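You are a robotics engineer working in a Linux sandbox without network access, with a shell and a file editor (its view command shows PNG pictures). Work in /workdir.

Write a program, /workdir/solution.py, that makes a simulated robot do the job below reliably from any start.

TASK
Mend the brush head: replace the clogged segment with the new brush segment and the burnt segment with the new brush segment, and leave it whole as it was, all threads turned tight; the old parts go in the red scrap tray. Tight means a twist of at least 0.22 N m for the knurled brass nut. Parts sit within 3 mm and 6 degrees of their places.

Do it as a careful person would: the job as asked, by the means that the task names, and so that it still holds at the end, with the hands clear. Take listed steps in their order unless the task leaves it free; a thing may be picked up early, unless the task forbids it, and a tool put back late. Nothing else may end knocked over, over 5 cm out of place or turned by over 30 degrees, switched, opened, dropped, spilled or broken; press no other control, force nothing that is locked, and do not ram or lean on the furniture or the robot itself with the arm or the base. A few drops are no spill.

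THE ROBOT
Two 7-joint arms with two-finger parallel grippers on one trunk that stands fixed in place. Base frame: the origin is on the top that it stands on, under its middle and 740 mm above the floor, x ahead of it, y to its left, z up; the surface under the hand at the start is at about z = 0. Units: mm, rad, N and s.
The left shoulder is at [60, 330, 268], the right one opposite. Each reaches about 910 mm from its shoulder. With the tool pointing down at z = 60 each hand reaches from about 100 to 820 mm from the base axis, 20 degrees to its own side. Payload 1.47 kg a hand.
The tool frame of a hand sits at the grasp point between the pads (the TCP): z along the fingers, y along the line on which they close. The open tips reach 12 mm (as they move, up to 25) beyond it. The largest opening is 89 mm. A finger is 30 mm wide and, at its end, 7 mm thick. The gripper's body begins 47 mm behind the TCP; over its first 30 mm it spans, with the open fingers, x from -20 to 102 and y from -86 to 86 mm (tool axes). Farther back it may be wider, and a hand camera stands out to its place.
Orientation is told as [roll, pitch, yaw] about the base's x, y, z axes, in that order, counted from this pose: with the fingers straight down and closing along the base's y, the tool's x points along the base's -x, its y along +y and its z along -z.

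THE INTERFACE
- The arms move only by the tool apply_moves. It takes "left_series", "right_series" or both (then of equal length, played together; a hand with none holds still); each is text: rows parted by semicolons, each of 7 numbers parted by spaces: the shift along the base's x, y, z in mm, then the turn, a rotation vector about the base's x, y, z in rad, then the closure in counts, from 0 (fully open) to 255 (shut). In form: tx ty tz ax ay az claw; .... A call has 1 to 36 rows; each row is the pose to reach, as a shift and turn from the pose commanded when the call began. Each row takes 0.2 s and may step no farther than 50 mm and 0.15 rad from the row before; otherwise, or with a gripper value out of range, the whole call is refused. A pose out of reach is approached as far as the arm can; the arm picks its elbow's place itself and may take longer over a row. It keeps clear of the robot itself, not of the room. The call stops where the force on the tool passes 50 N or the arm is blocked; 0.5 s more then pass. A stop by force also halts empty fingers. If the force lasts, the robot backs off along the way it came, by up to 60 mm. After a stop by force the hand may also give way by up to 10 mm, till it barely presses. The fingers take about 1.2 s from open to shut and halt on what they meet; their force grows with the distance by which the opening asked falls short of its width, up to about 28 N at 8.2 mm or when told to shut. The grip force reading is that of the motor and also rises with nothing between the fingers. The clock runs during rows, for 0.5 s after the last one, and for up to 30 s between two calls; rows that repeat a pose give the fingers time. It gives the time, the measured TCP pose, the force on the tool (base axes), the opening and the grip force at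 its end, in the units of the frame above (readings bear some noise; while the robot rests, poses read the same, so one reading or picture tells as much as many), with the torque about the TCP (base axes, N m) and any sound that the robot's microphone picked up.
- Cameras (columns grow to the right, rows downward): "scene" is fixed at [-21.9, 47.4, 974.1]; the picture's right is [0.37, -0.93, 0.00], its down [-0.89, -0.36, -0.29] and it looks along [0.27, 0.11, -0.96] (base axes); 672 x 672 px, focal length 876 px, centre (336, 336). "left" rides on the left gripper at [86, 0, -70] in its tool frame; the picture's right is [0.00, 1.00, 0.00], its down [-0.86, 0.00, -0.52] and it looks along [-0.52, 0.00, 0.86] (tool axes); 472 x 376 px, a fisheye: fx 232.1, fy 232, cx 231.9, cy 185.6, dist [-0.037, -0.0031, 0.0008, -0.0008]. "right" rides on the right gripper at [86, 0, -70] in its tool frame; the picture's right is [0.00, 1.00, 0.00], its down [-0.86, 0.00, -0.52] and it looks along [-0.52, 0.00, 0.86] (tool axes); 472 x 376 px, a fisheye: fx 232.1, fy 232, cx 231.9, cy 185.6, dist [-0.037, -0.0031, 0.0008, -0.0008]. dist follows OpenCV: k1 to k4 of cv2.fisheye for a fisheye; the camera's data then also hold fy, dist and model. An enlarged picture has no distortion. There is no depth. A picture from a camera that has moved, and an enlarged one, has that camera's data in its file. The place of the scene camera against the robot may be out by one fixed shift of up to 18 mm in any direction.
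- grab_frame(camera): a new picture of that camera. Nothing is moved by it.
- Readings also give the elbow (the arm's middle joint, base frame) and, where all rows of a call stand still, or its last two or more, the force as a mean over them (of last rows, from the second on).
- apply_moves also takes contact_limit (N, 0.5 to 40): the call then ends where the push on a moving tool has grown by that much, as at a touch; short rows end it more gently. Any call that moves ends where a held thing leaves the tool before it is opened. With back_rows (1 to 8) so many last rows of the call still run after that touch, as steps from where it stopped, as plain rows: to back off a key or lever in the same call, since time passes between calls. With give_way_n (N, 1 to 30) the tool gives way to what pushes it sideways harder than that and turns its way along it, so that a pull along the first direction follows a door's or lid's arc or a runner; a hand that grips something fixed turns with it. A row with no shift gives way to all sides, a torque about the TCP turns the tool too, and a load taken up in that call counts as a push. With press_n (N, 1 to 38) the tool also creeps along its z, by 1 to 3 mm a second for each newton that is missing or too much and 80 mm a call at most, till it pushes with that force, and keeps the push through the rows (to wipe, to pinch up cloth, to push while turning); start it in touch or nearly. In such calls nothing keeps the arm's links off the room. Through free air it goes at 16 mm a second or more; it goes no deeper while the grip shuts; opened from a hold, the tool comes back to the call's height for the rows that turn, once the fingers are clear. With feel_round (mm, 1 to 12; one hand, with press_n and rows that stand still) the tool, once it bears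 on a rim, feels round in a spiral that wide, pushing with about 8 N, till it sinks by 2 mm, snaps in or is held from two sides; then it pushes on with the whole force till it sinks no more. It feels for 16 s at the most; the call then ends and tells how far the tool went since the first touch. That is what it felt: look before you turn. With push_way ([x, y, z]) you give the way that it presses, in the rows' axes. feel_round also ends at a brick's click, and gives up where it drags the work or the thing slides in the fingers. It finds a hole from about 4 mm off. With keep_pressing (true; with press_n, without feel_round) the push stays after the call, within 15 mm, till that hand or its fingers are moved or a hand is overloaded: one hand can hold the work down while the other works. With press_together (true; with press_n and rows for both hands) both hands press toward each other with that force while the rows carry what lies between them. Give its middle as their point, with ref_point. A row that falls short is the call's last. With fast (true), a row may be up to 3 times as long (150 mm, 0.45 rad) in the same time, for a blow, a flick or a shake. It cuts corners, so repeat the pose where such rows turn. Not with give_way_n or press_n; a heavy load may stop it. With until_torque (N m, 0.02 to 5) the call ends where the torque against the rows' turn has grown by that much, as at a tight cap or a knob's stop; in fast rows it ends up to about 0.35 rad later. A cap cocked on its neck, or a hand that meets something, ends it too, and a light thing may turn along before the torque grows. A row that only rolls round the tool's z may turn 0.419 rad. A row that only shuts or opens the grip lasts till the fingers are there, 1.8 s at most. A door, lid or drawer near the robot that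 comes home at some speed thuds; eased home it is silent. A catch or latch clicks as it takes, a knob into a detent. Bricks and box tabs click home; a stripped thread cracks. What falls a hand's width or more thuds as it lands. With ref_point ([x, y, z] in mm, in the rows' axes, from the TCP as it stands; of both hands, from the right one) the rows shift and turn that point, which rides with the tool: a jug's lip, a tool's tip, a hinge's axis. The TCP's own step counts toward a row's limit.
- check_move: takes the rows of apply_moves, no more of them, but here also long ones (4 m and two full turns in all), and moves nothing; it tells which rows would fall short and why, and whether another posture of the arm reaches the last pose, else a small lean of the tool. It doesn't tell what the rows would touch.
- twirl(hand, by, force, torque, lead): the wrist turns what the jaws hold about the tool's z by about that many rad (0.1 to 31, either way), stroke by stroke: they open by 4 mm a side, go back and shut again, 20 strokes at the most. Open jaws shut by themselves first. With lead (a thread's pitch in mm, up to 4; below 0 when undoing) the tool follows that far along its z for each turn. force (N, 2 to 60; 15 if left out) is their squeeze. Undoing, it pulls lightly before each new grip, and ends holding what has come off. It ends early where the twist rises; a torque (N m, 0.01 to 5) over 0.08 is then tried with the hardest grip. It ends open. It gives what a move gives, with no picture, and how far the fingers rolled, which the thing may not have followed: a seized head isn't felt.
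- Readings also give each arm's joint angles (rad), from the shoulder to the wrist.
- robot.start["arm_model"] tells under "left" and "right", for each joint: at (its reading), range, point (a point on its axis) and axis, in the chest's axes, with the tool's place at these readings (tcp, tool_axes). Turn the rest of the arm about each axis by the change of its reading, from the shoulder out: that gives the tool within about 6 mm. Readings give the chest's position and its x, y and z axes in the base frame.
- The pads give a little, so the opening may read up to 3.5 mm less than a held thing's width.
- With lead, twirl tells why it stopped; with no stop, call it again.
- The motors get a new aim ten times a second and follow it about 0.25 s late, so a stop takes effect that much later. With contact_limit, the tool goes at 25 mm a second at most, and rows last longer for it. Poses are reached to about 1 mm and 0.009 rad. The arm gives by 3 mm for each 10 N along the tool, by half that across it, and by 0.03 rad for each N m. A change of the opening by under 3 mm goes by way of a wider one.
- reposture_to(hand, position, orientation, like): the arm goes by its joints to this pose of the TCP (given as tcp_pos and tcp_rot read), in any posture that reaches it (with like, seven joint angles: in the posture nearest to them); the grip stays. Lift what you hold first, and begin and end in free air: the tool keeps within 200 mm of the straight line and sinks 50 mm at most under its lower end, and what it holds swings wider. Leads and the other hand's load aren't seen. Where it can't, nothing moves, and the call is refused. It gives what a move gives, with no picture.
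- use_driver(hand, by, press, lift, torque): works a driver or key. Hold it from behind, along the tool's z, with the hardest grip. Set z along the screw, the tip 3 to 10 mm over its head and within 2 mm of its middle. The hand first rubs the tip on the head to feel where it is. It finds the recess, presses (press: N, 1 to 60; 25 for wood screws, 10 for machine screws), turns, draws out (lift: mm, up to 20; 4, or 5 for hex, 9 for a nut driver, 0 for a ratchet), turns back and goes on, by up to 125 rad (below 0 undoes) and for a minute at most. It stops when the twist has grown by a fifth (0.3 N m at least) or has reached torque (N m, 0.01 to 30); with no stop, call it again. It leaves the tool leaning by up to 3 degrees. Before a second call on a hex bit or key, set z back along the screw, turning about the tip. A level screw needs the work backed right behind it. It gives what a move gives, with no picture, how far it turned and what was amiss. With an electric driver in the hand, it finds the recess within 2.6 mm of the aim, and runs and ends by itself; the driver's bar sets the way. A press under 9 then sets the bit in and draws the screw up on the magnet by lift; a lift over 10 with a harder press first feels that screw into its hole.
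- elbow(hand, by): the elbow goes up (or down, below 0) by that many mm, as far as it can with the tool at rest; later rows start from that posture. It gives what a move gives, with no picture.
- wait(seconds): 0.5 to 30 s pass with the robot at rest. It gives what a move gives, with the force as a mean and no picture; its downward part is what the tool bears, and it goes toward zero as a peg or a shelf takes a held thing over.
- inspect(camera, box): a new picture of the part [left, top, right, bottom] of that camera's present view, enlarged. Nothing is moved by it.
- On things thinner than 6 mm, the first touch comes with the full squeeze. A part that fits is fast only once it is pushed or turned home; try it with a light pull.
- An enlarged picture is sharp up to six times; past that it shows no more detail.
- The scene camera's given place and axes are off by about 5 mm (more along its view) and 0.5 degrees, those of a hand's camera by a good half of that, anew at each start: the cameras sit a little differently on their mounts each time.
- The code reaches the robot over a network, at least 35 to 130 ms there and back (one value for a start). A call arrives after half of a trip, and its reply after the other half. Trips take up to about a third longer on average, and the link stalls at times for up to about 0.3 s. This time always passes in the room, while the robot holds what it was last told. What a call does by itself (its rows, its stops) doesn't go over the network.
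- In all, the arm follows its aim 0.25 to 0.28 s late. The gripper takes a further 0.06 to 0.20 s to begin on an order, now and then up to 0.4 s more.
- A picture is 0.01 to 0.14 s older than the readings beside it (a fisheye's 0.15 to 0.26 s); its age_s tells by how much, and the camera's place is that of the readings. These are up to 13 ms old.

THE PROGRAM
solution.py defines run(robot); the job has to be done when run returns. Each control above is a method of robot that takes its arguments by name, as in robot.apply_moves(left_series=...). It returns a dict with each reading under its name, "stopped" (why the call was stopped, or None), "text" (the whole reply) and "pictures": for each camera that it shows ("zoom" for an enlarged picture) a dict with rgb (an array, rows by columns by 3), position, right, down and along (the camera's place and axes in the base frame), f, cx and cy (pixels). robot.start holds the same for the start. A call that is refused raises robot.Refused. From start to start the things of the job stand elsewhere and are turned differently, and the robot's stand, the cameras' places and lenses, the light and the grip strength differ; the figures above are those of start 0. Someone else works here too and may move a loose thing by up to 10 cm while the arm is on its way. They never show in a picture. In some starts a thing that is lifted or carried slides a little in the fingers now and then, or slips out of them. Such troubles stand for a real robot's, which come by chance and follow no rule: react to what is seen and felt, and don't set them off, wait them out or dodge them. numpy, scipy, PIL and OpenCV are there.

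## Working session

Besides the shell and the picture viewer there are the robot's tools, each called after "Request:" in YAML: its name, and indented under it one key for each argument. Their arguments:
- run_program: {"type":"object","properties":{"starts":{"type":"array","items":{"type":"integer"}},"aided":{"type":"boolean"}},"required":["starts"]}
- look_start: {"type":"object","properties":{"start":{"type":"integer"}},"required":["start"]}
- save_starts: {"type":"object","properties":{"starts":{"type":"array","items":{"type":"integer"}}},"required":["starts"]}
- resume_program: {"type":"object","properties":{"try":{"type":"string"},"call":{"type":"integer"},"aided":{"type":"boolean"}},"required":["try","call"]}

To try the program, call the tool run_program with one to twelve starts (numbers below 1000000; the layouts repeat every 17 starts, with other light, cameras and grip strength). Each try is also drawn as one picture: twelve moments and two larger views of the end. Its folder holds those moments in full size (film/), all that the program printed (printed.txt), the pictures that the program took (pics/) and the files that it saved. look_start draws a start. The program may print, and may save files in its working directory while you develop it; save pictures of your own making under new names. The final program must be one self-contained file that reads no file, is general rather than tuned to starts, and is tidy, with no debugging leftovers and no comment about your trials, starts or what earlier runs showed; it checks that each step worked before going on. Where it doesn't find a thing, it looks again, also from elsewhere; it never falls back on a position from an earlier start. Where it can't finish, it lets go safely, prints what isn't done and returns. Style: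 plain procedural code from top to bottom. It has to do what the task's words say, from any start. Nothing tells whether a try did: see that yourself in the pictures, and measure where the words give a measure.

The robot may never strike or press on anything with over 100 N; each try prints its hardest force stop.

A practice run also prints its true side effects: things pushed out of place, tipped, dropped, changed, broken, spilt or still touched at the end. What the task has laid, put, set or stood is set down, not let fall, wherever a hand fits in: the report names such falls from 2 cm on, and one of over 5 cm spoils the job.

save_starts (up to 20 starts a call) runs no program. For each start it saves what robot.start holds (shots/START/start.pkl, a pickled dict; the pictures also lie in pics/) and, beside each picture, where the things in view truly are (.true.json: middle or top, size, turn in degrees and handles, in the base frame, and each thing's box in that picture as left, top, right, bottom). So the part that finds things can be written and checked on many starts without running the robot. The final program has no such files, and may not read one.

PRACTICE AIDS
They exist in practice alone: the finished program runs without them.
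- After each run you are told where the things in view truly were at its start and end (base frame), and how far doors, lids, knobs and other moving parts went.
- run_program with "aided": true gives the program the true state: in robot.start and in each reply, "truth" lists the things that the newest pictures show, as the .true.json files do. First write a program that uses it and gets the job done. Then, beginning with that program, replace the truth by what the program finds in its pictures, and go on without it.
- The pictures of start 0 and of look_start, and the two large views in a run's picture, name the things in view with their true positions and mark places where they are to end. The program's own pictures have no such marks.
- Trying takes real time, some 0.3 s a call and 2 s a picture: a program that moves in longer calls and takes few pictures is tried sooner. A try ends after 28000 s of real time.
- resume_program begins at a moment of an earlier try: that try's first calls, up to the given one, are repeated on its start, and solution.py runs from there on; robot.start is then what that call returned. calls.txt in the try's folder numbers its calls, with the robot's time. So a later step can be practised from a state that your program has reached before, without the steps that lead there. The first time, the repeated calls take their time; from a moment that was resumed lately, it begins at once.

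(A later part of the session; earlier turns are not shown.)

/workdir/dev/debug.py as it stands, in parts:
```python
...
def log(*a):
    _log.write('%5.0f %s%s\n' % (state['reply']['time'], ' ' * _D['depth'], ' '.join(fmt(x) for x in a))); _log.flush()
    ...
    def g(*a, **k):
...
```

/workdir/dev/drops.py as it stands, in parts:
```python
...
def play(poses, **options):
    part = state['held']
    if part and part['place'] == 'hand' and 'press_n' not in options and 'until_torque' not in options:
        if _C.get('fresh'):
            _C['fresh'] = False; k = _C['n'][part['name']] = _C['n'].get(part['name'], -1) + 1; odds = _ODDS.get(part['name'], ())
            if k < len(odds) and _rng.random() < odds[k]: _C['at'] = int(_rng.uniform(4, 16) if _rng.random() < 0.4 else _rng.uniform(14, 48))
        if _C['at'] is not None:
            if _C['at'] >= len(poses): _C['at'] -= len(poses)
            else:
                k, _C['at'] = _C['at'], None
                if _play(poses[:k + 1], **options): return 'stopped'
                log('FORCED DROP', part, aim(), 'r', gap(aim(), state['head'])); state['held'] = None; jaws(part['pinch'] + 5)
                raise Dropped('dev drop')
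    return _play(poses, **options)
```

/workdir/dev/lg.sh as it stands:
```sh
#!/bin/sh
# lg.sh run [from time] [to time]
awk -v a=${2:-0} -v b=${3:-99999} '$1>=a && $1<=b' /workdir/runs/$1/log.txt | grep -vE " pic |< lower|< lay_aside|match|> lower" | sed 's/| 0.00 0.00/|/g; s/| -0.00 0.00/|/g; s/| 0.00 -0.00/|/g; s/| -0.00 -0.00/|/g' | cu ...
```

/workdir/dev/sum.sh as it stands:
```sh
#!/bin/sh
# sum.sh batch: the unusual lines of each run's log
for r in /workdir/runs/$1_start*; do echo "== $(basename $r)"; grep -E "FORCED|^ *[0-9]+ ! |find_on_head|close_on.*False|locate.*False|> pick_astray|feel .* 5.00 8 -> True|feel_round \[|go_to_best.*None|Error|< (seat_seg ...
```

Request:
run_program:
  starts: [5001,5002,5003,5004,5005,5006,5007,5008,5009,5010,5011,5012]
  aided: true

```text
start 5001: the program ran to its end; ended at 684 s after 386 calls; force stops 0; side effects: none; picture: runs/028_start5001/film.png
truly, at the start (base frame, mm): brush segment middle [199.0, 99.0, 26.0], turned 158.0 degrees; brush segment middle [317.0, 220.0, 72.0], turned -30.0 degrees; brush segment middle [317.0, 280.0, 72.0], turned 30.0 degrees; brush segment middle [265.0, 310.0, 72.0], turned 90.0 degrees; brush segment middle [325.0, 101.0, 26.0], turned 48.0 degrees; brush segment middle [213.0, 220.0, 72.0], turned -150.0 degrees; clamp disc middle [265.0, 250.0, 63.0], turned -90.0 degrees; steel washer middle [265.0, 250.0, 76.0], turned -90.0 degrees; knurled brass nut middle [265.0, 250.0, 88.0], turned -90.0 degrees; clogged segment middle [265.0, 190.0, 72.0], turned -90.0 degrees; burnt segment middle [213.0, 280.0, 72.0], turned 150.0 degrees; red scrap tray top [299.0, 402.0, 4.0], turned 161.0 degrees; leaflet middle [514.0, 250.0, 133.0], turned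 -90.0 degrees
truly, at the end (base frame, mm): brush segment middle [213.0, 280.0, 72.0], turned 150.0 degrees; brush segment middle [317.0, 220.0, 72.0], turned -30.0 degrees; brush segment middle [317.0, 280.0, 72.0], turned 30.0 degrees; brush segment middle [265.0, 310.0, 72.0], turned 90.0 degrees; brush segment middle [265.0, 190.0, 72.0], turned -90.0 degrees; brush segment middle [213.0, 220.0, 72.0], turned -150.0 degrees; clamp disc middle [265.0, 250.0, 63.0], turned -79.0 degrees; steel washer middle [265.0, 250.0, 76.0], turned 59.0 degrees; knurled brass nut middle [265.0, 34.0, 8.0], turned 45.0 degrees; clogged segment middle [214.0, -59.0, 26.0], turned -150.0 degrees; burnt segment middle [334.0, 94.0, 26.0], turned 150.0 degrees; red scrap tray top [299.0, 402.0, 4.0], turned 161.0 degrees
Looking again, as the brass nut slipped out of the fingers.
Looking again, as dev drop.
Looking again, as dev drop.
Stopped: the washer could not be found and picked up. Not done: put disc, washer and nut back and turn the nut tight; put the old segments in the scrap tray.
sim time 684

start 5002: the program ran to its end; ended at 792 s after 429 calls; force stops 0; side effects: none; picture: runs/028_start5002/film.png
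truly, at the start (base frame, mm): brush segment middle [269.0, 170.0, 26.0], turned -28.0 degrees; brush segment middle [415.0, 38.0, 72.0], turned -75.0 degrees; brush segment middle [457.0, 80.0, 72.0], turned -15.0 degrees; brush segment middle [442.0, 138.0, 72.0], turned 45.0 degrees; brush segment middle [289.0, -157.0, 26.0], turned 42.0 degrees; brush segment middle [342.0, 111.0, 72.0], turned 165.0 degrees; clamp disc middle [400.0, 95.0, 63.0], turned -135.0 degrees; steel washer middle [400.0, 95.0, 76.0], turned -135.0 degrees; knurled brass nut middle [400.0, 95.0, 88.0], turned -135.0 degrees; clogged segment middle [357.0, 53.0, 72.0], turned -135.0 degrees; burnt segment middle [384.0, 153.0, 72.0], turned 105.0 degrees; red scrap tray top [569.0, 237.0, 4.0], turned -135.0 degrees; leaflet middle [555.0, -61.0, 133.0], turned -131.0 degrees; scrap tray middle [569.0, 237.0, 18.0], turned -135.0 degrees
truly, at the end (base frame, mm): brush segment middle [357.0, 53.0, 72.0], turned -134.0 degrees; brush segment middle [415.0, 38.0, 72.0], turned -74.0 degrees; brush segment middle [457.0, 80.0, 72.0], turned -14.0 degrees; brush segment middle [442.0, 138.0, 72.0], turned 46.0 degrees; brush segment middle [384.0, 153.0, 72.0], turned 106.0 degrees; brush segment middle [342.0, 111.0, 72.0], turned 166.0 degrees; clamp disc middle [400.0, 95.0, 63.0], turned -106.0 degrees; steel washer middle [400.0, 95.0, 76.0], turned 31.0 degrees; knurled brass nut middle [400.0, 95.0, 88.0], turned 27.0 degrees; clogged segment middle [541.0, 208.0, 30.0], turned -135.0 degrees; burnt segment middle [593.0, 259.0, 30.0], turned -135.0 degrees; red scrap tray top [569.0, 237.0, 4.0], turned -135.0 degrees; leaflet middle [555.0, -61.0, 133.0], turned -131.0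 degrees; scrap tray middle [569.0, 237.0, 18.0], turned -135.0 degrees
Looking again, as dev drop.
Looking again, as dev drop.
Looking again, as dev drop.
The nut is tight, with a twist of 0.31 N m.
sim time 792

start 5003: the program ran to its end; ended at 808 s after 423 calls; force stops 0; side effects: none; picture: runs/028_start5003/film.png
truly, at the start (base frame, mm): brush segment middle [385.0, -21.0, 26.0], turned 2.0 degrees; brush segment middle [450.0, 73.0, 72.0], turned -75.0 degrees; brush segment middle [493.0, 115.0, 72.0], turned -15.0 degrees; brush segment middle [477.0, 173.0, 72.0], turned 45.0 degrees; brush segment middle [229.0, -139.0, 26.0], turned -12.0 degrees; brush segment middle [377.0, 146.0, 72.0], turned 165.0 degrees; clamp disc middle [435.0, 131.0, 63.0], turned -135.0 degrees; steel washer middle [435.0, 131.0, 76.0], turned -135.0 degrees; knurled brass nut middle [435.0, 131.0, 88.0], turned -135.0 degrees; clogged segment middle [393.0, 88.0, 72.0], turned -135.0 degrees; burnt segment middle [419.0, 189.0, 72.0], turned 105.0 degrees; red scrap tray top [605.0, 272.0, 4.0], turned -135.0 degrees; leaflet middle [536.0, -95.0, 133.0], turned -132.0 degrees; scrap tray middle [605.0, 272.0, 18.0], turned -135.0 degrees; thread paste tin middle [293.0, -392.0, 35.0], turned -140.0 degrees
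truly, at the end (base frame, mm): brush segment middle [393.0, 88.0, 72.0], turned -135.0 degrees; brush segment middle [450.0, 73.0, 72.0], turned -74.0 degrees; brush segment middle [493.0, 116.0, 72.0], turned -14.0 degrees; brush segment middle [477.0, 173.0, 72.0], turned 45.0 degrees; brush segment middle [419.0, 189.0, 72.0], turned 106.0 degrees; brush segment middle [377.0, 146.0, 72.0], turned 166.0 degrees; clamp disc middle [435.0, 131.0, 63.0], turned -99.0 degrees; steel washer middle [435.0, 130.0, 76.0], turned -1.0 degrees; knurled brass nut middle [435.0, 131.0, 88.0], turned 20.0 degrees; clogged segment middle [577.0, 245.0, 30.0], turned -135.0 degrees; burnt segment middle [629.0, 296.0, 30.0], turned -135.0 degrees; red scrap tray top [605.0, 272.0, 4.0], turned -135.0 degrees; leaflet middle [536.0, -95.0, 133.0], turned -132.0 degrees; scrap tray middle [605.0, 272.0, 18.0], turned -135.0 degrees
Looking again, as dev drop.
Looking again, as dev drop.
Looking again, as dev drop.
The nut is tight, with a twist of 0.33 N m.
sim time 808

start 5004: the program ran to its end; ended at 802 s after 414 calls; force stops 0; side effects: none; picture: runs/028_start5004/film.png
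truly, at the start (base frame, mm): brush segment middle [274.0, -38.0, 26.0], turned -159.0 degrees; brush segment middle [380.0, 2.0, 72.0], turned -75.0 degrees; brush segment middle [422.0, 45.0, 72.0], turned -15.0 degrees; brush segment middle [406.0, 103.0, 72.0], turned 45.0 degrees; brush segment middle [216.0, -95.0, 26.0], turned 103.0 degrees; brush segment middle [306.0, 76.0, 72.0], turned 165.0 degrees; clamp disc middle [364.0, 60.0, 63.0], turned -135.0 degrees; knurled brass nut middle [364.0, 60.0, 88.0], turned -135.0 degrees; clogged segment middle [322.0, 18.0, 72.0], turned -135.0 degrees; burnt segment middle [349.0, 118.0, 72.0], turned 105.0 degrees; red scrap tray top [534.0, 202.0, 4.0], turned -135.0 degrees; leaflet middle [534.0, -127.0, 133.0], turned -135.0 degrees; scrap tray middle [534.0, 202.0, 18.0], turned -135.0 degrees
truly, at the end (base frame, mm): brush segment middle [322.0, 17.0, 72.0], turned -135.0 degrees; brush segment middle [380.0, 2.0, 72.0], turned -75.0 degrees; brush segment middle [422.0, 45.0, 72.0], turned -15.0 degrees; brush segment middle [406.0, 103.0, 72.0], turned 45.0 degrees; brush segment middle [348.0, 118.0, 72.0], turned 105.0 degrees; brush segment middle [306.0, 75.0, 72.0], turned 165.0 degrees; clamp disc middle [364.0, 60.0, 63.0], turned -116.0 degrees; steel washer middle [386.0, 43.0, 69.0], turned 168.0 degrees; knurled brass nut middle [364.0, 60.0, 88.0], turned 44.0 degrees; clogged segment middle [505.0, 173.0, 30.0], turned -135.0 degrees; burnt segment middle [559.0, 225.0, 30.0], turned -135.0 degrees; red scrap tray top [534.0, 202.0, 4.0], turned -135.0 degrees; leaflet middle [534.0, -127.0, 133.0], turned -135.0 degrees; scrap tray middle [534.0, 202.0, 18.0], turned -135.0 degrees
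Looking again, as dev drop.
Looking again, as dev drop.
Looking again, as dev drop.
The nut is tight, with a twist of 0.42 N m.
sim time 802

start 5005: the program ran to its end; ended at 663 s after 362 calls; force stops 0; side effects: none; picture: runs/028_start5005/film.png
truly, at the start (base frame, mm): brush segment middle [495.0, 65.0, 26.0], turned -17.0 degrees; brush segment middle [380.0, 2.0, 72.0], turned -75.0 degrees; brush segment middle [422.0, 45.0, 72.0], turned -15.0 degrees; brush segment middle [406.0, 103.0, 72.0], turned 45.0 degrees; brush segment middle [215.0, -56.0, 26.0], turned -109.0 degrees; brush segment middle [306.0, 76.0, 72.0], turned 165.0 degrees; clamp disc middle [364.0, 60.0, 63.0], turned -135.0 degrees; steel washer middle [364.0, 60.0, 76.0], turned -135.0 degrees; knurled brass nut middle [364.0, 60.0, 88.0], turned -135.0 degrees; clogged segment middle [322.0, 18.0, 72.0], turned -135.0 degrees; burnt segment middle [349.0, 118.0, 72.0], turned 105.0 degrees; red scrap tray top [534.0, 202.0, 4.0], turned -135.0 degrees; scrap tray middle [534.0, 202.0, 18.0], turned -135.0 degrees; leaflet middle [538.0, -110.0, 133.0], turned -133.0 degrees
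truly, at the end (base frame, mm): brush segment middle [349.0, 118.0, 72.0], turned 105.0 degrees; brush segment middle [380.0, 2.0, 72.0], turned -75.0 degrees; brush segment middle [422.0, 45.0, 72.0], turned -15.0 degrees; brush segment middle [406.0, 103.0, 72.0], turned 45.0 degrees; brush segment middle [322.0, 17.0, 72.0], turned -135.0 degrees; brush segment middle [306.0, 76.0, 72.0], turned 165.0 degrees; clamp disc middle [365.0, 60.0, 63.0], turned -116.0 degrees; steel washer middle [364.0, 60.0, 76.0], turned -177.0 degrees; knurled brass nut middle [340.0, 211.0, 8.0], turned -49.0 degrees; clogged segment middle [506.0, 174.0, 30.0], turned -135.0 degrees; burnt segment middle [557.0, 226.0, 30.0], turned -135.0 degrees; red scrap tray top [534.0, 202.0, 4.0], turned -135.0 degrees
Looking again, as dev drop.
Looking again, as dev drop.
Stopped: it found no way there; nothing moved. Not done: put disc, washer and nut back and turn the nut tight; put the old segments in the scrap tray.
sim time 663

start 5006: the program ran to its end; ended at 868 s after 465 calls; force stops 0; side effects: none; picture: runs/028_start5006/film.png
truly, at the start (base frame, mm): brush segment middle [175.0, 109.0, 26.0], turned 39.0 degrees; brush segment middle [309.0, -68.0, 72.0], turned -75.0 degrees; brush segment middle [351.0, -26.0, 72.0], turned -15.0 degrees; brush segment middle [336.0, 32.0, 72.0], turned 45.0 degrees; brush segment middle [164.0, -59.0, 26.0], turned -85.0 degrees; brush segment middle [236.0, 5.0, 72.0], turned 165.0 degrees; clamp disc middle [293.0, -11.0, 63.0], turned -135.0 degrees; steel washer middle [293.0, -11.0, 76.0], turned -135.0 degrees; knurled brass nut middle [293.0, -11.0, 88.0], turned -135.0 degrees; clogged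 segment middle [251.0, -53.0, 72.0], turned -135.0 degrees; burnt segment middle [278.0, 47.0, 72.0], turned 105.0 degrees; red scrap tray top [463.0, 131.0, 4.0], turned -135.0 degrees; leaflet middle [492.0, -158.0, 133.0], turned -132.0 degrees; scrap tray middle [463.0, 131.0, 18.0], turned -135.0 degrees
truly, at the end (base frame, mm): brush segment middle [278.0, 47.0, 72.0], turned 106.0 degrees; brush segment middle [309.0, -68.0, 72.0], turned -74.0 degrees; brush segment middle [351.0, -26.0, 72.0], turned -14.0 degrees; brush segment middle [336.0, 32.0, 72.0], turned 46.0 degrees; brush segment middle [251.0, -53.0, 72.0], turned -134.0 degrees; brush segment middle [236.0, 5.0, 72.0], turned 165.0 degrees; clamp disc middle [293.0, -11.0, 63.0], turned -96.0 degrees; steel washer middle [293.0, -10.0, 76.0], turned -119.0 degrees; knurled brass nut middle [293.0, -11.0, 88.0], turned 14.0 degrees; clogged segment middle [487.0, 154.0, 30.0], turned -135.0 degrees; burnt segment middle [439.0, 106.0, 30.0], turned -135.0 degrees; red scrap tray top [463.0, 131.0, 4.0], turned -135.0 degrees; leaflet middle [492.0, -158.0, 133.0], turned -132.0 degrees; scrap tray middle [463.0, 131.0, 18.0], turned -135.0 degrees
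Looking again, as dev drop.
Looking again, as dev drop.
Looking again, as dev drop.
Looking again, as dev drop.
The nut is tight, with a twist of 0.38 N m.
sim time 868

start 5007: the program ran to its end; ended at 282 s after 135 calls; force stops 0; side effects: none; picture: runs/028_start5007/film.png
truly, at the start (base frame, mm): brush segment middle [229.0, -219.0, 26.0], turned -105.0 degrees; brush segment middle [422.0, -115.0, 72.0], turned 15.0 degrees; brush segment middle [380.0, -73.0, 72.0], turned 75.0 degrees; brush segment middle [322.0, -88.0, 72.0], turned 135.0 degrees; brush segment middle [375.0, -262.0, 26.0], turned 168.0 degrees; brush segment middle [349.0, -189.0, 72.0], turned -105.0 degrees; clamp disc middle [364.0, -131.0, 63.0], turned -45.0 degrees; steel washer middle [364.0, -131.0, 76.0], turned -45.0 degrees; knurled brass nut middle [364.0, -131.0, 88.0], turned -45.0 degrees; clogged segment middle [407.0, -173.0, 72.0], turned -45.0 degrees; burnt segment middle [306.0, -146.0, 72.0], turned -165.0 degrees; red scrap tray top [223.0, 39.0, 4.0], turned -45.0 degrees; leaflet middle [558.0, 2.0, 133.0], turned -51.0 degrees; scrap tray middle [223.0, 39.0, 18.0], turned -45.0 degrees
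truly, at the end (base frame, mm): brush segment middle [229.0, -219.0, 26.0], turned -105.0 degrees; brush segment middle [422.0, -115.0, 72.0], turned 15.0 degrees; brush segment middle [380.0, -73.0, 72.0], turned 75.0 degrees; brush segment middle [322.0, -88.0, 72.0], turned 135.0 degrees; brush segment middle [375.0, -262.0, 26.0], turned 168.0 degrees; brush segment middle [349.0, -189.0, 72.0], turned -105.0 degrees; clamp disc middle [364.0, -131.0, 63.0], turned -45.0 degrees; steel washer middle [365.0, -131.0, 76.0], turned -58.0 degrees; knurled brass nut middle [484.0, -227.0, 8.0], turned 2.0 degrees; clogged segment middle [407.0, -173.0, 72.0], turned -45.0 degrees; burnt segment middle [306.0, -146.0, 72.0], turned -165.0 degrees; red scrap tray top [223.0, 39.0, 4.0], turned -45.0 degrees; leaflet middle [558.0, 2.0, 133.0], turned -51.0 degrees
Looking again, as dev drop.
Stopped: the washer could not be found and picked up. Not done: take off nut, washer and clamp disc; replace the clogged segment; replace the burnt segment; put disc, washer and nut back and turn the nut tight; put the old segments in the scrap tray.
sim time 282

start 5008: the program ran to its end; ended at 782 s after 439 calls; force stops 0; side effects: none; picture: runs/028_start5008/film.png
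truly, at the start (base frame, mm): brush segment middle [214.0, -22.0, 26.0], turned -162.0 degrees; brush segment middle [450.0, 73.0, 72.0], turned -75.0 degrees; brush segment middle [493.0, 115.0, 72.0], turned -15.0 degrees; brush segment middle [477.0, 173.0, 72.0], turned 45.0 degrees; brush segment middle [192.0, 138.0, 26.0], turned -60.0 degrees; brush segment middle [377.0, 146.0, 72.0], turned 165.0 degrees; clamp disc middle [435.0, 131.0, 63.0], turned -135.0 degrees; knurled brass nut middle [435.0, 131.0, 88.0], turned -135.0 degrees; clogged segment middle [393.0, 88.0, 72.0], turned -135.0 degrees; burnt segment middle [419.0, 189.0, 72.0], turned 105.0 degrees; red scrap tray top [605.0, 272.0, 4.0], turned -135.0 degrees; leaflet middle [607.0, -24.0, 133.0], turned -141.0 degrees; scrap tray middle [605.0, 272.0, 18.0], turned -135.0 degrees
truly, at the end (base frame, mm): brush segment middle [419.0, 189.0, 72.0], turned 106.0 degrees; brush segment middle [450.0, 73.0, 72.0], turned -74.0 degrees; brush segment middle [493.0, 116.0, 72.0], turned -15.0 degrees; brush segment middle [477.0, 173.0, 72.0], turned 46.0 degrees; brush segment middle [393.0, 89.0, 72.0], turned -134.0 degrees; brush segment middle [377.0, 146.0, 72.0], turned 165.0 degrees; clamp disc middle [435.0, 130.0, 63.0], turned -69.0 degrees; steel washer middle [434.0, 130.0, 76.0], turned 178.0 degrees; knurled brass nut middle [435.0, 131.0, 88.0], turned 27.0 degrees; clogged segment middle [575.0, 245.0, 30.0], turned -135.0 degrees; burnt segment middle [627.0, 295.0, 30.0], turned -135.0 degrees; red scrap tray top [605.0, 272.0, 4.0], turned -135.0 degrees; leaflet middle [607.0, -24.0, 133.0], turned -141.0 degrees; scrap tray middle [605.0, 272.0, 18.0], turned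 -135.0 degrees
Looking again, as dev drop.
Looking again, as dev drop.
Looking again, as dev drop.
The nut is tight, with a twist of 0.38 N m.
sim time 782

start 5009: the program ran to its end; ended at 789 s after 428 calls; force stops 0; side effects: none; picture: runs/028_start5009/film.png
truly, at the start (base frame, mm): brush segment middle [292.0, 69.0, 26.0], turned -108.0 degrees; brush segment middle [450.0, 73.0, 72.0], turned -75.0 degrees; brush segment middle [493.0, 115.0, 72.0], turned -15.0 degrees; brush segment middle [477.0, 173.0, 72.0], turned 45.0 degrees; brush segment middle [282.0, -142.0, 26.0], turned -107.0 degrees; brush segment middle [377.0, 146.0, 72.0], turned 165.0 degrees; clamp disc middle [435.0, 131.0, 63.0], turned -135.0 degrees; steel washer middle [435.0, 131.0, 76.0], turned -135.0 degrees; knurled brass nut middle [435.0, 131.0, 88.0], turned -135.0 degrees; clogged segment middle [393.0, 88.0, 72.0], turned -135.0 degrees; burnt segment middle [419.0, 189.0, 72.0], turned 105.0 degrees; red scrap tray top [526.0, 259.0, 4.0], turned 164.0 degrees; leaflet middle [645.0, 20.0, 133.0], turned -131.0 degrees; scrap tray middle [526.0, 259.0, 18.0], turned 164.0 degrees; thread paste tin middle [293.0, -392.0, 35.0], turned -140.0 degrees
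truly, at the end (base frame, mm): brush segment middle [393.0, 88.0, 72.0], turned -135.0 degrees; brush segment middle [450.0, 73.0, 72.0], turned -74.0 degrees; brush segment middle [493.0, 116.0, 72.0], turned -14.0 degrees; brush segment middle [477.0, 173.0, 72.0], turned 45.0 degrees; brush segment middle [419.0, 189.0, 72.0], turned 106.0 degrees; brush segment middle [377.0, 146.0, 72.0], turned 166.0 degrees; clamp disc middle [435.0, 131.0, 63.0], turned -99.0 degrees; steel washer middle [435.0, 131.0, 76.0], turned -157.0 degrees; knurled brass nut middle [435.0, 131.0, 88.0], turned 58.0 degrees; clogged segment middle [569.0, 247.0, 30.0], turned 165.0 degrees; burnt segment middle [493.0, 265.0, 30.0], turned 165.0 degrees; red scrap tray top [526.0, 259.0, 4.0], turned 164.0 degrees; leaflet middle [645.0, 20.0, 133.0], turned -131.0 degrees; scrap tray middle [526.0, 259.0, 18.0], turned 164.0 degrees
Looking again, as dev drop.
Looking again, as dev drop.
Looking again, as dev drop.
The nut is tight, with a twist of 0.34 N m.
sim time 789

start 5010: the program ran to its end; ended at 890 s after 492 calls; force stops 0; side effects: none; picture: runs/028_start5010/film.png
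truly, at the start (base frame, mm): brush segment middle [223.0, -116.0, 26.0], turned 132.0 degrees; brush segment middle [422.0, -115.0, 72.0], turned 15.0 degrees; brush segment middle [380.0, -73.0, 72.0], turned 75.0 degrees; brush segment middle [322.0, -88.0, 72.0], turned 135.0 degrees; brush segment middle [422.0, -275.0, 26.0], turned -179.0 degrees; brush segment middle [349.0, -189.0, 72.0], turned -105.0 degrees; clamp disc middle [364.0, -131.0, 63.0], turned -45.0 degrees; steel washer middle [364.0, -131.0, 76.0], turned -45.0 degrees; knurled brass nut middle [364.0, -131.0, 88.0], turned -45.0 degrees; clogged segment middle [407.0, -173.0, 72.0], turned -45.0 degrees; burnt segment middle [306.0, -146.0, 72.0], turned -165.0 degrees; red scrap tray top [223.0, 39.0, 4.0], turned -45.0 degrees; leaflet middle [576.0, -12.0, 133.0], turned -44.0 degrees; scrap tray middle [223.0, 39.0, 18.0], turned -45.0 degrees
truly, at the end (base frame, mm): brush segment middle [306.0, -146.0, 72.0], turned -164.0 degrees; brush segment middle [422.0, -115.0, 72.0], turned 15.0 degrees; brush segment middle [379.0, -73.0, 72.0], turned 76.0 degrees; brush segment middle [322.0, -89.0, 72.0], turned 136.0 degrees; brush segment middle [406.0, -173.0, 72.0], turned -44.0 degrees; brush segment middle [349.0, -188.0, 72.0], turned -105.0 degrees; clamp disc middle [364.0, -131.0, 63.0], turned -38.0 degrees; steel washer middle [364.0, -131.0, 76.0], turned 67.0 degrees; knurled brass nut middle [364.0, -131.0, 88.0], turned 27.0 degrees; clogged segment middle [200.0, 63.0, 30.0], turned -45.0 degrees; burnt segment middle [247.0, 14.0, 30.0], turned -45.0 degrees; red scrap tray top [223.0, 39.0, 4.0], turned -45.0 degrees; leaflet middle [576.0, -12.0, 133.0],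 turned -44.0 degrees; scrap tray middle [223.0, 39.0, 18.0], turned -45.0 degrees
Looking again, as dev drop.
Looking again, as dev drop.
Looking again, as dev drop.
Looking again, as dev drop.
The nut is tight, with a twist of 0.44 N m.
sim time 890

start 5011: the program ran to its end; ended at 286 s after 178 calls; force stops 0; side effects: none; picture: runs/028_start5011/film.png
truly, at the start (base frame, mm): brush segment middle [303.0, 198.0, 26.0], turned -162.0 degrees; brush segment middle [415.0, 38.0, 72.0], turned -75.0 degrees; brush segment middle [457.0, 80.0, 72.0], turned -15.0 degrees; brush segment middle [442.0, 138.0, 72.0], turned 45.0 degrees; brush segment middle [283.0, -59.0, 26.0], turned 70.0 degrees; brush segment middle [342.0, 111.0, 72.0], turned 165.0 degrees; clamp disc middle [400.0, 95.0, 63.0], turned -135.0 degrees; steel washer middle [400.0, 95.0, 76.0], turned -135.0 degrees; knurled brass nut middle [400.0, 95.0, 88.0], turned -135.0 degrees; clogged segment middle [357.0, 53.0, 72.0], turned -135.0 degrees; burnt segment middle [384.0, 153.0, 72.0], turned 105.0 degrees; red scrap tray top [504.0, 213.0, 4.0], turned 150.0 degrees; leaflet middle [575.0, -80.0, 133.0], turned -135.0 degrees; scrap tray middle [504.0, 213.0, 18.0], turned 150.0 degrees
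truly, at the end (base frame, mm): brush segment middle [303.0, 198.0, 26.0], turned -162.0 degrees; brush segment middle [415.0, 38.0, 72.0], turned -75.0 degrees; brush segment middle [457.0, 80.0, 72.0], turned -15.0 degrees; brush segment middle [442.0, 138.0, 72.0], turned 45.0 degrees; brush segment middle [283.0, -59.0, 26.0], turned 70.0 degrees; brush segment middle [342.0, 111.0, 72.0], turned 165.0 degrees; clamp disc middle [343.0, 327.0, 9.0], turned -75.0 degrees; steel washer middle [393.0, 131.0, 58.0], turned 171.0 degrees; knurled brass nut middle [239.0, 94.0, 8.0], turned -50.0 degrees; clogged segment middle [357.0, 53.0, 72.0], turned -135.0 degrees; burnt segment middle [384.0, 154.0, 72.0], turned 105.0 degrees; red scrap tray top [504.0, 213.0, 4.0], turned 150.0 degrees; scrap tray middle [504.0, 213.0, 18.0], turned 150.0 degrees; leaflet middle [575.0, -80.0, 133.0], turned -135.0 degrees
Looking again, as dev drop.
Taking up a new posture, as the right hand cannot reach where it has to go.
Stopped: the right hand cannot reach where it has to go. Not done: take off nut, washer and clamp disc; replace the clogged segment; replace the burnt segment; put disc, washer and nut back and turn the nut tight; put the old segments in the scrap tray.
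While standing back: the right hand cannot reach where it has to go.
sim time 286

start 5012: the program ran to its end; ended at 877 s after 506 calls; force stops 0; side effects: none; picture: runs/028_start5012/film.png
truly, at the start (base frame, mm): brush segment middle [263.0, 123.0, 26.0], turned 25.0 degrees; brush segment middle [317.0, 220.0, 72.0], turned -30.0 degrees; brush segment middle [317.0, 280.0, 72.0], turned 30.0 degrees; brush segment middle [265.0, 310.0, 72.0], turned 90.0 degrees; brush segment middle [337.0, 80.0, 26.0], turned 170.0 degrees; brush segment middle [213.0, 220.0, 72.0], turned -150.0 degrees; clamp disc middle [265.0, 250.0, 63.0], turned -90.0 degrees; steel washer middle [265.0, 250.0, 76.0], turned -90.0 degrees; knurled brass nut middle [265.0, 250.0, 88.0], turned -90.0 degrees; clogged segment middle [265.0, 190.0, 72.0], turned -90.0 degrees; burnt segment middle [213.0, 280.0, 72.0], turned 150.0 degrees; red scrap tray top [285.0, 470.0, 4.0], turned -90.0 degrees; scrap tray middle [285.0, 470.0, 18.0], turned -90.0 degrees; leaflet middle [497.0, 245.0, 133.0], turned -89.0 degrees; dust mask box middle [535.0, 730.0, 35.0], turned -84.0 degrees; thread paste tin middle [535.0, -220.0, 35.0], turned -95.0 degrees
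truly, at the end (base frame, mm): brush segment middle [265.0, 190.0, 72.0], turned -89.0 degrees; brush segment middle [317.0, 220.0, 72.0], turned -30.0 degrees; brush segment middle [317.0, 280.0, 72.0], turned 31.0 degrees; brush segment middle [265.0, 310.0, 72.0], turned 91.0 degrees; brush segment middle [213.0, 280.0, 72.0], turned 151.0 degrees; brush segment middle [213.0, 220.0, 72.0], turned -149.0 degrees; clamp disc middle [265.0, 250.0, 63.0], turned -105.0 degrees; steel washer middle [265.0, 249.0, 76.0], turned 52.0 degrees; knurled brass nut middle [265.0, 250.0, 88.0], turned 157.0 degrees; clogged segment middle [285.0, 511.0, 30.0], turned -90.0 degrees; burnt segment middle [284.0, 437.0, 30.0], turned -90.0 degrees; red scrap tray top [285.0, 470.0, 4.0], turned -90.0 degrees; scrap tray middle [285.0, 470.0, 18.0], turned -90.0 degrees; leaflet middle [497.0, 245.0, 133.0], turned -89.0 degrees
Looking again, as dev drop.
Looking again, as dev drop.
Looking again, as dev drop.
Looking again, as dev drop.
The nut is tight, with a twist of 0.35 N m.
sim time 877
```

```bash
cd /workdir; N=11 W=135 dev/sum.sh 028 | grep -v "Dropped dev\|feel_round" | sed 's/FORCED DROP/FD/; s/ z[0-9.]* dyaw.*//' 
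```

```text
== 028_start5001
  146 ! lay_aside Dropped the brass nut slipped out of the fingers
  210  FD washer [192.4 81.2 162.0 | 4.19] r 183.60
  237  find_on_head washer None ((steel washer, (185.00, 58.00, 4.00)))
  324  go_to_best 24 -> None 
  422  go_to_best 24 -> None 
  569   FD washer [264.8 248.9 136.6 | -1.91] r 0.95
  597  find_on_head washer None ((steel washer, (265.00, 250.00, 76.00)))
== 028_start5002
  167  FD washer [319.4 -32.8 162.0 | 1.57] r 150.61
  196  find_on_head washer None ((steel washer, (320.00, -33.00, 4.00)))
  214  FD washer [322.0 -32.2 133.5 | 0.52] r 148.74
  248  find_on_head washer None ((steel washer, (361.00, -60.00, 4.00)))
  270  FD washer [351.2 -53.2 161.8 | 1.05] r 155.69
  301  find_on_head washer None ((steel washer, (352.00, -52.00, 4.00)))
== 028_start5003
  169  FD washer [413.2 118.0 162.1 | 3.06] r 24.90
  195  find_on_head washer [403.2, 118.1, 61.3] TRUE-err [1.2, -0.9]
  252  FD washer [283.1 153.7 162.0 | 2.09] r 153.88
  281  find_on_head washer None ((steel washer, (279.00, 148.00, 4.00)))
  308   FD washer [283.0 153.4 26.9 | 0.52] r 153.98
  344  find_on_head washer None ((steel washer, (281.00, 153.00, 4.00)))
== 028_start5004
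  169   FD washer [212.8 60.0 147.6 | 2.10] r 152.05
  199  find_on_head washer None ((steel washer, (235.00, 54.00, 13.00)))
  202   locate washer False [212.3 60.3 0.0 | 0.00] TRUE-err [-22.7, 6.3]
  202   locate washer False [212.3 60.3 0.0 | 0.00] TRUE-err [-22.7, 6.3]
  213   locate washer True [231.3 54.4 14.0 | 1.57 0.00 1.57] TRUE-err [-3.7, 0.4]
  216   locate washer True [232.4 55.1 14.0 | 1.57 0.00 1.44] TRUE-err [-2.6, 1.1]
  225  locate washer True [232.5 53.7 14.0 | 1.57 0.00 1.44] TRUE-err [-2.5, -0.3]
  513   FD washer [216.0 61.3 147.9 | 2.09] r 148.87
  543  find_on_head washer None ((steel washer, (216.00, 63.00, 4.00)))
== 028_start5005
  170   FD washer [291.9 -76.3 96.3 | 2.09] r 153.85
  201  find_on_head washer None ((steel washer, (315.00, -69.00, 4.00)))
  324  close_on good segment False op 45.20 [209.7 -63.5 46.6 | -1.96] wrist 2.39
  364 < seat_segment False
  479 < seat_segment False
  590  FD washer [363.8 59.7 132.9 | -3.87] r 0.03
  619  find_on_head washer None ((steel washer, (364.00, 60.00, 76.00)))
  621   locate washer False [363.8 59.6 0.0 | 0.00] TRUE-err [-0.2, -0.4]
== 028_start5006
  171   FD washer [134.3 20.1 68.6 | 2.10] r 162.74
  201  find_on_head washer None ((steel washer, (169.00, 13.00, 4.00)))
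  231   FD washer [133.8 20.8 35.0 | 0.52] r 163.39
  266  find_on_head washer None ((steel washer, (133.00, 23.00, 4.00)))
  292   FD washer [133.9 20.7 53.8 | 0.52] r 163.20
  327  find_on_head washer None ((steel washer, (134.00, 21.00, 4.00)))
  350  FD washer [134.1 20.0 73.5 | 0.52] r 162.89
== 028_start5007
  171  FD washer [363.6 -130.6 160.5 | 4.19] r 0.39
  197  find_on_head washer None ((steel washer, (365.00, -131.00, 76.00)))
  198   locate washer False [363.5 -131.1 0.0 | 0.00] TRUE-err [-1.5, -0.1]
  198   locate washer True [590.0 -317.7 14.0 | 1.57 0.00 1.31] TRUE-err [225.0, -186.7]
  203   locate washer False [590.0 -317.7 14.0 | 1.57 0.00 1.31] TRUE-err [225.0, -186.7]
  213   locate washer False [590.0 -317.7 14.0 | 1.57 0.00 1.31] TRUE-err [225.0, -186.7]
  217   locate washer False [590.0 -317.7 14.0 | 1.57 0.00 1.31] TRUE-err [225.0, -186.7]
  228   locate washer False [590.0 -317.7 14.0 | 1.57 0.00 1.31] TRUE-err [225.0, -186.7]
  236   go_to_best 24 -> None 
  236   go_to_best 24 -> None 
== 028_start5008
  166  FD washer [429.2 121.4 161.9 | 3.03] r 10.38
  192  find_on_head washer [421.2, 100.4, 63.0] TRUE-err [-0.8, -0.6]
  486   FD washer [289.8 137.3 161.9 | 2.13] r 144.69
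  516  find_on_head washer None ((steel washer, (293.00, 208.00, 4.00)))
  519   locate washer True [288.3 200.7 14.0 | 1.57 0.00 2.62] TRUE-err [-4.7, -7.3]
  554   FD washer [295.0 210.0 161.9 | 1.06] r 160.42
  586  find_on_head washer None ((steel washer, (294.00, 208.00, 4.00)))
== 028_start5009
  170   FD washer [355.1 3.3 108.2 | 1.57] r 150.92
  202  find_on_head washer None ((steel washer, (355.00, 4.00, 4.00)))
  221  FD washer [354.9 3.9 94.2 | 1.57] r 150.53
  253  find_on_head washer None ((steel washer, (354.00, 4.00, 4.00)))
  282   FD washer [354.9 3.4 26.9 | 1.57] r 151.00
  316  find_on_head washer None ((steel washer, (355.00, 3.00, 4.00)))
  598  feel 26.40 5.00 8 -> True z 53.60 F [-1.1, -0.3, 1.8] op 41.40
== 028_start5010
  176  FD washer [348.3 -206.4 162.0 | 3.40] r 77.81
  204  find_on_head washer None ((steel washer, (359.00, -436.00, 4.00)))
  206   locate washer False [347.5 -206.1 0.0 | 0.00] TRUE-err [-11.5, 229.9]
  206   locate washer False [347.5 -206.1 0.0 | 0.00] TRUE-err [-11.5, 229.9]
  246   FD washer [331.9 -282.1 83.8 | 3.14] r 155.29
  277  find_on_head washer None ((steel washer, (341.00, -277.00, 4.00)))
  305  FD washer [341.3 -276.7 162.1 | 3.62] r 148.33
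  332  find_on_head washer None ((steel washer, (341.00, -277.00, 4.00)))
== 028_start5011
  170  FD washer [394.9 118.3 162.1 | 2.68] r 23.91
  197  find_on_head washer [389.9, 133.8, 61.9] TRUE-err [-0.1, -2.2]
  233   locate washer False [343.1 326.8 0.0 | 0.00] 
  233   locate washer False [343.1 326.8 0.0 | 0.00] TRUE-err [-49.9, 195.8]
  241   locate washer False [343.1 326.8 0.0 | 0.00] TRUE-err [-49.9, 195.8]
  247   locate washer False [343.1 326.8 0.0 | 0.00] TRUE-err [-49.9, 195.8]
  257   locate washer False [343.1 326.8 0.0 | 0.00] 
  267   locate washer False [343.1 326.8 0.0 | 0.00] 
  267   locate washer False [343.1 326.8 0.0 | 0.00] TRUE-err [-49.9, 195.8]
  273   locate washer False [343.1 326.8 0.0 | 0.00] TRUE-err [-49.9, 195.8]
== 028_start5012
  166   FD washer [241.4 18.1 159.7 | 5.76] r 233.07
  200   FD washer [241.3 17.7 63.9 | 4.71] r 233.55
  232  FD washer [241.3 18.0 162.0 | 4.71] r 233.24
  240   locate washer True [167.5 -20.9 14.0 | 1.57 0.00 2.62] TRUE-err [0.5, 1.1]
  273  FD washer [241.3 18.0 162.0 | 4.19] r 233.24
  357  go_to_best 24 -> None 
  416 < seat_segment False
```

```bash
cd /workdir; W=200 dev/lg.sh 028_start5001 128 165 | head -12; echo; W=170 dev/lg.sh 028_start5004 543 680 | grep -v "turn_nut\|close_on brass"| head -50
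```

```text
  130  close_on brass nut True op 33.80 [264.4 251.4 114.5 | 1.87] wrist -2.50
  134  turn_nut 5.00 -> None z 89.55 tq 0.01 F [3.2, -0.2, 0.6] wrist 2.50
  135  feel 120.55 6.00 -> False z 120.60 F [-0.4, -0.3, -1.7] op 33.80
  135 > lay_aside brass nut right
  140  go_to_best 96 -> [264.9 33.9 26.0 | 0.00] wrist 2.1 span 418
  146   ! feel Dropped the brass nut slipped out of the fingers
  146  ! lower Dropped the brass nut slipped out of the fingers
  146 ! lay_aside Dropped the brass nut slipped out of the fingers
  146 > go_after brass nut
  149 > pick_from_bench brass nut right
  149  > search brass nut
  156   go_to_best 24 -> [266.1 34.1 170.0 | 6.28] wrist 2.1 span 418

  543  find_on_head washer None ((steel washer, (216.00, 63.00, 4.00)))
  543 > pick_from_bench washer left
  543  > search washer
  546   go_to_best 24 -> [216.4 62.1 170.0 | 0.32] wrist -1.8 span 310
  546   fit_edges redness [217.9 63.0 0.0 | 0.00] -> [217.8 62.7 0.0 | 0.00] agree 1.00 
  546   locate washer True [217.8 62.7 0.0 | 0.00] TRUE-err [1.8, -0.3] z4.0 dyaw -45.0
  546  < search True
  548  go_to_best 12 -> [217.8 62.7 25.9 | 0.52] wrist -1.6 span 310
  552  fit_edges redness [216.9 62.9 0.0 | 0.00] -> [219.2 64.0 0.0 | 0.00] agree 0.46 
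  552  locate washer True [219.2 64.0 0.0 | 0.00] TRUE-err [3.2, 1.0] z4.0 dyaw -45.0
  557  feel 26.40 5.00 8 -> False z 26.40 F [0.5, 1.6, -0.3] op 41.20
  559  close_on washer True op 26.90 [219.6 63.9 26.5 | 0.52] wrist -1.59
  559 > put_on_stud washer
  559  > centre_over_stud washer 72.00 0.00
  561   FORCED DROP washer [219.4 64.1 157.2 | 0.52] r 145.60
  561   REPLY apply_moves {} stopped= None | heard: thud
  562  ! centre_over_stud Dropped dev drop
  562 ! put_on_stud Dropped dev drop
  562 > go_after washer
  596  find_on_head washer None ((steel washer, (191.00, 84.00, 4.00)))
  596 > pick_from_bench washer left
  596  > search washer
  599   go_to_best 24 -> [219.0 64.2 170.0 | 0.32] wrist -1.8 span 310
  599   fit_edges redness [192.1 84.7 0.0 | 0.00] -> [192.1 84.5 0.0 | 0.00] agree 1.00 
  599   locate washer True [192.1 84.5 0.0 | 0.00] TRUE-err [1.1, 0.5] z4.0 dyaw -34.0
  599  < search True
  601  go_to_best 12 -> [192.1 84.5 25.9 | 0.52] wrist -1.5 span 279
  605  fit_edges redness [191.3 83.6 0.0 | 0.00] -> [193.8 85.2 0.0 | 0.00] agree 0.46 
  605  locate washer True [193.8 85.2 0.0 | 0.00] TRUE-err [2.8, 1.2] z4.0 dyaw -34.0
  610  feel 26.40 5.00 8 -> False z 26.50 F [-0.5, -0.4, 1.3] op 41.10
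  612  close_on washer True op 27.90 [193.5 84.9 26.2 | 0.52] wrist -1.55
  612 > put_on_stud washer
  612  > centre_over_stud washer 72.00 0.00
  625  < centre_over_stud [364.9 59.9 97.9 | 2.42]
  628  feel 93.90 5.00 -> True z 116.20 F [-0.1, -0.8, 0.5] op 27.90
  628  REPLY apply_moves {'press_n': 10, 'feel_round': 4} stopped= stopped in row 3 (left hand): it sank and bears again, or is held from two sides; the commanded pose is
  634  feel_round [365.9 59.1 110.0 | 0.01 0.01 2.41]
  636  feel 93.90 5.00 -> True z 108.40 F [0.9, -0.3, 0.1] op 25.90
  636  REPLY apply_moves {'press_n': 10, 'feel_round': 4} stopped= stopped in row 3 (left hand): it sank and bears again, or is held from two sides; the commanded pose is
  649  feel_round [377.7 51.5 99.2 | 0.00 0.02 2.42]
  650  feel 93.90 5.00 -> True z 97.60 F [-1.0, 0.4, 0.5] op 25.90
  654  let_go washer head [364.9 59.9 72.0 | 0.00]
  654 < put_on_stud True
  654 > pick_from_bench brass nut left
  657  go_to_best 12 -> [340.9 211.9 26.0 | 2.62] wrist -0.1 span 305
  660  fit_edges redness [343.9 211.4 0.0 | 0.00] -> [343.5 211.9 0.0 | 0.00] agree 0.93 
  660  locate brass nut True [343.5 211.9 0.0 | 0.00] TRUE-err [1.5, -0.1] z8.0 dyaw 50.0
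  665  feel 26.50 5.00 8 -> False z 26.10 F [-0.1, -0.5, 1.0] op 46.10
  667 > start_nut brass nut
  667  > centre_over_stud brass nut 89.00 2.50
```

```bash
cd /workdir; W=150 dev/lg.sh 028_start5005 305 490 | grep -v "turn_nut\|close_on brass\|fit_edges\|find_tray\|follow_tray"| head -60; echo;  W=170 dev/lg.sh 028_start5009 585 625 | head -12
```

```text
  309   go_to_best 24 -> [212.0 -63.4 170.0 | 3.93] wrist 2.0 span 422
  309   locate good segment True [211.0 -63.4 0.0 | 4.32] TRUE-err [-2.1, -1.8] z26.0 dyaw -3.5
  309  < search True
  312  go_to_best 300 -> [211.0 -63.4 47.0 | -1.96] wrist 2.4 span 421
  316  locate good segment True [210.3 -63.0 0.0 | 4.32] TRUE-err [-2.8, -1.3] z26.0 dyaw -3.5
  320  feel 47.50 5.00 8 -> False z 47.80 F [-0.2, -0.6, 0.3] op 45.00
  324  close_on good segment False op 45.20 [209.7 -63.5 46.6 | -1.96] wrist 2.39
  324  > search good segment
  331   go_to_best 24 -> [210.3 -63.0 170.0 | 4.32] wrist 2.4 span 421
  331   locate good segment True [171.6 -149.6 0.0 | 4.32] TRUE-err [-2.3, -2.0] z26.0 dyaw -1.5
  331  < search True
  337  go_to_best 300 -> [171.6 -149.6 47.0 | 2.75] wrist 0.9 span 492
  340  locate good segment True [172.4 -146.9 0.0 | 4.32] TRUE-err [-1.4, 0.7] z26.0 dyaw -1.5
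  345  feel 47.50 5.00 8 -> False z 47.20 F [-0.1, -0.2, 0.0] op 44.80
  346  close_on good segment True op 30.60 [172.1 -147.1 47.5 | 2.75] wrist 0.95
  346 > seat_segment good segment
  346  > lay_aside good segment left
  353   go_to_best 96 -> [243.8 -60.3 47.0 | 2.09] wrist 0.1 span 431
  359    feel 22.00 4.00 41 -> True z 47.60 F [-0.2, -0.1, 0.2] op 30.60
  364    let_go good segment bench [243.8 -60.3 0.0 | -2.62]
  364 < seat_segment False
  364 > pick_from_bench good segment left
  370  go_to_best 300 -> [243.8 -60.3 47.0 | -2.62] wrist 1.7 span 431
  373  locate good segment True [242.3 -62.8 0.0 | 3.67] TRUE-err [-2.6, -0.8] z26.0 dyaw 0.0
  378  feel 47.50 5.00 8 -> False z 47.20 F [0.6, -0.3, 0.3] op 45.20
  379  close_on good segment True op 32.00 [242.5 -62.8 47.4 | 0.00 0.01 -2.62] wrist 1.66
  379 > seat_segment good segment
  389  feel 94.00 3.00 -> True z 99.80 F [0.2, -0.4, 1.2] op 32.00
  396  feel 89.80 8.00 -> True z 99.00 F [-0.2, 0.0, 0.8] op 32.00
  396  REPLY apply_moves {'press_n': 10, 'feel_round': 4} stopped= stopped in row 3 (left hand): it sank and bears again, or is held from two sides; t
  400  feel_round [315.0 11.2 95.4 | 0.00 0.01 -2.36]
  401  feel 89.80 8.00 -> True z 93.60 F [-0.7, 0.4, 1.8] op 32.00
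  405  let_go good segment head [317.0 13.1 46.0 | 3.92]
  405 < seat_segment True
  405 > pick_from_head burnt segment
  412  go_to_best 300 -> [346.9 123.5 93.0 | 1.83] wrist -0.7 span 354
  416  feel 93.50 5.00 8 -> False z 93.10 F [0.2, 0.4, 0.1] op 44.50
  418  close_on burnt segment True op 32.10 [347.0 123.6 93.1 | 1.83] wrist -0.69
  418 > scrap burnt segment
  427  go_to_best 24 -> [552.3 219.8 51.0 | -2.36] wrist 1.0 span 504
  435   feel 26.00 4.00 41 -> True z 51.20 F [-0.4, -0.7, 0.1] op 32.10
  439   let_go burnt segment tray [553.4 222.0 4.0 | -2.36]
  439  locate burnt segment True [551.4 221.6 0.0 | -2.36] TRUE-err [-1.4, -0.1] z30.0 dyaw 0.0
  439 < scrap True
  439 > pick_from_bench good segment left
  439  > search good segment
  444   go_to_best 24 -> [498.5 62.8 170.0 | -2.36] wrist 1.3 span 513
  444   locate good segment True [499.7 62.0 0.0 | 5.89] TRUE-err [-1.0, -1.3] z26.0 dyaw -5.5
  444  < search True
  447  go_to_best 300 -> [499.7 62.0 47.0 | -1.96] wrist 1.7 span 515
  451  locate good segment True [499.8 62.3 0.0 | 6.02] TRUE-err [-0.9, -1.0] z26.0 dyaw 2.0
  455  feel 47.50 5.00 8 -> False z 47.10 F [1.0, 0.6, 0.9] op 44.80
  457  close_on good segment True op 30.60 [499.7 62.7 47.1 | -1.84] wrist 1.85
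  457 > seat_segment good segment
  457  > lay_aside good segment left
  468   go_to_best 96 -> [283.8 -92.3 47.0 | 2.09] wrist 0.0 span 478
  474    feel 22.00 4.00 41 -> True z 47.30 F [0.0, 0.1, 0.0] op 30.60
  479    let_go good segment bench [283.8 -92.3 0.0 | -2.62]
  479 < seat_segment False
  479 > pick_from_bench good segment left

  587  fit_edges blueness [435.0 131.4 54.0 | 0.00] -> [435.0 131.4 54.0 | 0.00] agree 0.53 
  587 > pick_from_bench washer left
  590  go_to_best 12 -> [355.0 3.4 25.9 | 2.62] wrist 0.3 span 440
  594  fit_edges redness [355.9 3.0 0.0 | 0.00] -> [356.1 3.7 0.0 | 0.00] agree 0.75 
  594  locate washer True [356.1 3.7 0.0 | 0.00] TRUE-err [1.1, 0.7] z4.0 dyaw -136.0
  598  feel 26.40 5.00 8 -> True z 53.60 F [-1.1, -0.3, 1.8] op 41.40
  598  > search washer
  604   go_to_best 24 -> [356.1 3.7 170.0 | -3.66] wrist 0.3 span 441
  604   fit_edges redness [355.0 4.0 0.0 | 0.00] -> [355.0 4.0 0.0 | 0.00] agree 0.96 
  604   locate washer True [355.0 4.0 0.0 | 0.00] TRUE-err [-0.0, 1.0] z4.0 dyaw -136.0
  604  < search True
  608  go_to_best 12 -> [355.0 4.0 25.9 | 1.57] wrist -0.7 span 440
```

```bash
cd /workdir; W=250 dev/lg.sh 028_start5011 255 300 | head -20; echo; W=250 dev/lg.sh 028_start5005 640 700 | head -14; python3 - <<'E'
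import glob,re
import collections
for name in ('washer','clamp disc'):
    out=[]
    for f in sorted(glob.glob('/workdir/runs/02[2468]*/log.txt')):
        L=open(f).read().split('\n')
        for i,l in enumerate(L):
            if '> put_on_stud '+name in l:
                s=[]
                for m in L[i+1:]:
                    if '< centre_over' in m: g=[float(x) for x in re.findall(r'-?[\d.]+',m.split('[')[1])[:3]]
                    if ' feel ' in m: s.append('%.0f'%(float(m.split(' z ')[1].split()[0])-g[2]))
                    if 'feel_round [' in m: p=[float(x) for x in re.findall(r'-?[\d.]+',m.split('[')[1])[:3]]; s.append('R(%.1f,%.1f)'%(p[0]-g[0],p[1]-g[1]))
                    if 'put_on_stud' in m: break
                if s: out.append(' '.join(s))
    print(name,len(out),'; '.join(out))
E
```

```text
  257   go_to_best 24 -> [343.1 326.8 380.0 | 5.50] wrist 2.4 span 283
  257   locate washer False [343.1 326.8 0.0 | 0.00] 
  257  < search False
  257  > take_turn right
  263  > search washer
  267   go_to_best 24 -> [452.5 239.4 170.0 | 2.47] wrist -1.6 span 692
  267   locate washer False [343.1 326.8 0.0 | 0.00] 
  267   locate washer False [343.1 326.8 0.0 | 0.00] TRUE-err [-49.9, 195.8] z58.0 dyaw -171.0
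  267   check_move: right hand would fall short: row 7.., 14 (row 7: the arm would meet the other arm; short by 15.0 mm and 0.279 rad; no clear postur
  267   check_move: right hand would fall short: row 18.., 28 (row 18: the arm would meet the other arm; short by 12.0 mm and 0.0 rad; no clear postur
  267   check_move: right hand would fall short: row 6.., 14 (row 6: the arm would meet the other arm; short by 9.0 mm and 0.14 rad; no clear posture 
  267   check_move: right hand would fall short: row 17.., 28 (row 17: the arm would meet the other arm; short by 25.0 mm and 0.0 rad; no clear postur
  267   check_move: right hand would fall short: row 6.., 14 (row 6: the arm would meet the other arm; short by 10.0 mm and 0.279 rad; no clear postur
  267   check_move: right hand would fall short: row 19.., 28 (row 19: the arm would meet the other arm; short by 19.0 mm and 0.0 rad; no clear postur
  267   check_move: right hand would fall short: row 5.., 14 (row 5: the arm is stretched; short by 4.0 mm and 0.0 rad; no clear posture reaches the l
  267   check_move: right hand would fall short: row 21.., 28 (row 21: the arm is stretched; short by 12.0 mm and 0.0 rad; no clear posture reaches th
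  273   go_to_best 24 -> [350.9 257.2 260.0 | 7.96] wrist -2.6 span 655
  273   locate washer False [343.1 326.8 0.0 | 0.00] TRUE-err [-49.9, 195.8] z58.0 dyaw -171.0
  273   check_move: right hand would fall short: row 3.., 14 (row 3: the arm is stretched; short by 22.0 mm and 0.105 rad; no clear posture reaches th
  273   check_move: right hand would fall short: row 18.., 28 (row 18: the arm is stretched; short by 14.0 mm and 0.0 rad; no clear posture reaches th

  643   go_to_best 24 -> [56.1 -216.8 380.0 | -2.04] wrist 2.7 span 547
  643   locate washer False [24.3 -279.2 14.0 | 1.57 0.00 1.05] TRUE-err [-339.7, -339.2] z76.0 dyaw -123.0
  643   check_move: left hand would fall short: row 2.., 14 (row 2: the arm would meet the other arm; short by 23.0 mm and 0.471 rad; no clear posture
  643   check_move: left hand would fall short: row 2.., 28 (row 2: the arm would meet the other arm; short by 42.0 mm and 0.0 rad; no clear posture r
  643   check_move: left hand would fall short: row 2.., 14 (row 2: the arm would meet the other arm; short by 8.0 mm and 0.367 rad; no clear posture 
  643   check_move: left hand would fall short: row 2.., 28 (row 2: the arm would meet the other arm; short by 42.0 mm and 0.0 rad; no clear posture r
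  643   check_move: left hand would fall short: row 2.., 14 (row 2: the arm would meet the other arm; short by 15.0 mm and 0.454 rad; another posture 
  643   check_move: left hand would fall short: row 2.., 28 (row 2: the arm would meet the other arm; short by 42.0 mm and 0.0 rad; another posture of
  643   check_move: left hand would fall short: row 3.., 14 (row 3: the arm would meet the other arm; short by 13.0 mm and 0.105 rad; no clear posture
  643   check_move: left hand would fall short: row 2.., 28 (row 2: the arm would meet the other arm; short by 42.0 mm and 0.0 rad; no clear posture r
  643   check_move: left hand would fall short: row 2.., 14 (row 2: the arm would meet the other arm; short by 1.0 mm and 0.14 rad; another posture of
  643   check_move: left hand would fall short: row 2.., 28 (row 2: the arm would meet the other arm; short by 42.0 mm and 0.0 rad; another posture of
  661   go_to_best 24 -> [-18.8 -146.0 380.0 | -1.26] wrist -2.7 span 482
  661   locate washer False [24.3 -279.2 14.0 | 1.57 0.00 1.05] TRUE-err [-339.7, -339.2] z76.0 dyaw -123.0Traceback (most recent call last):
  File "<stdin>", line 12, in <module>
IndexError: list index out of range
```

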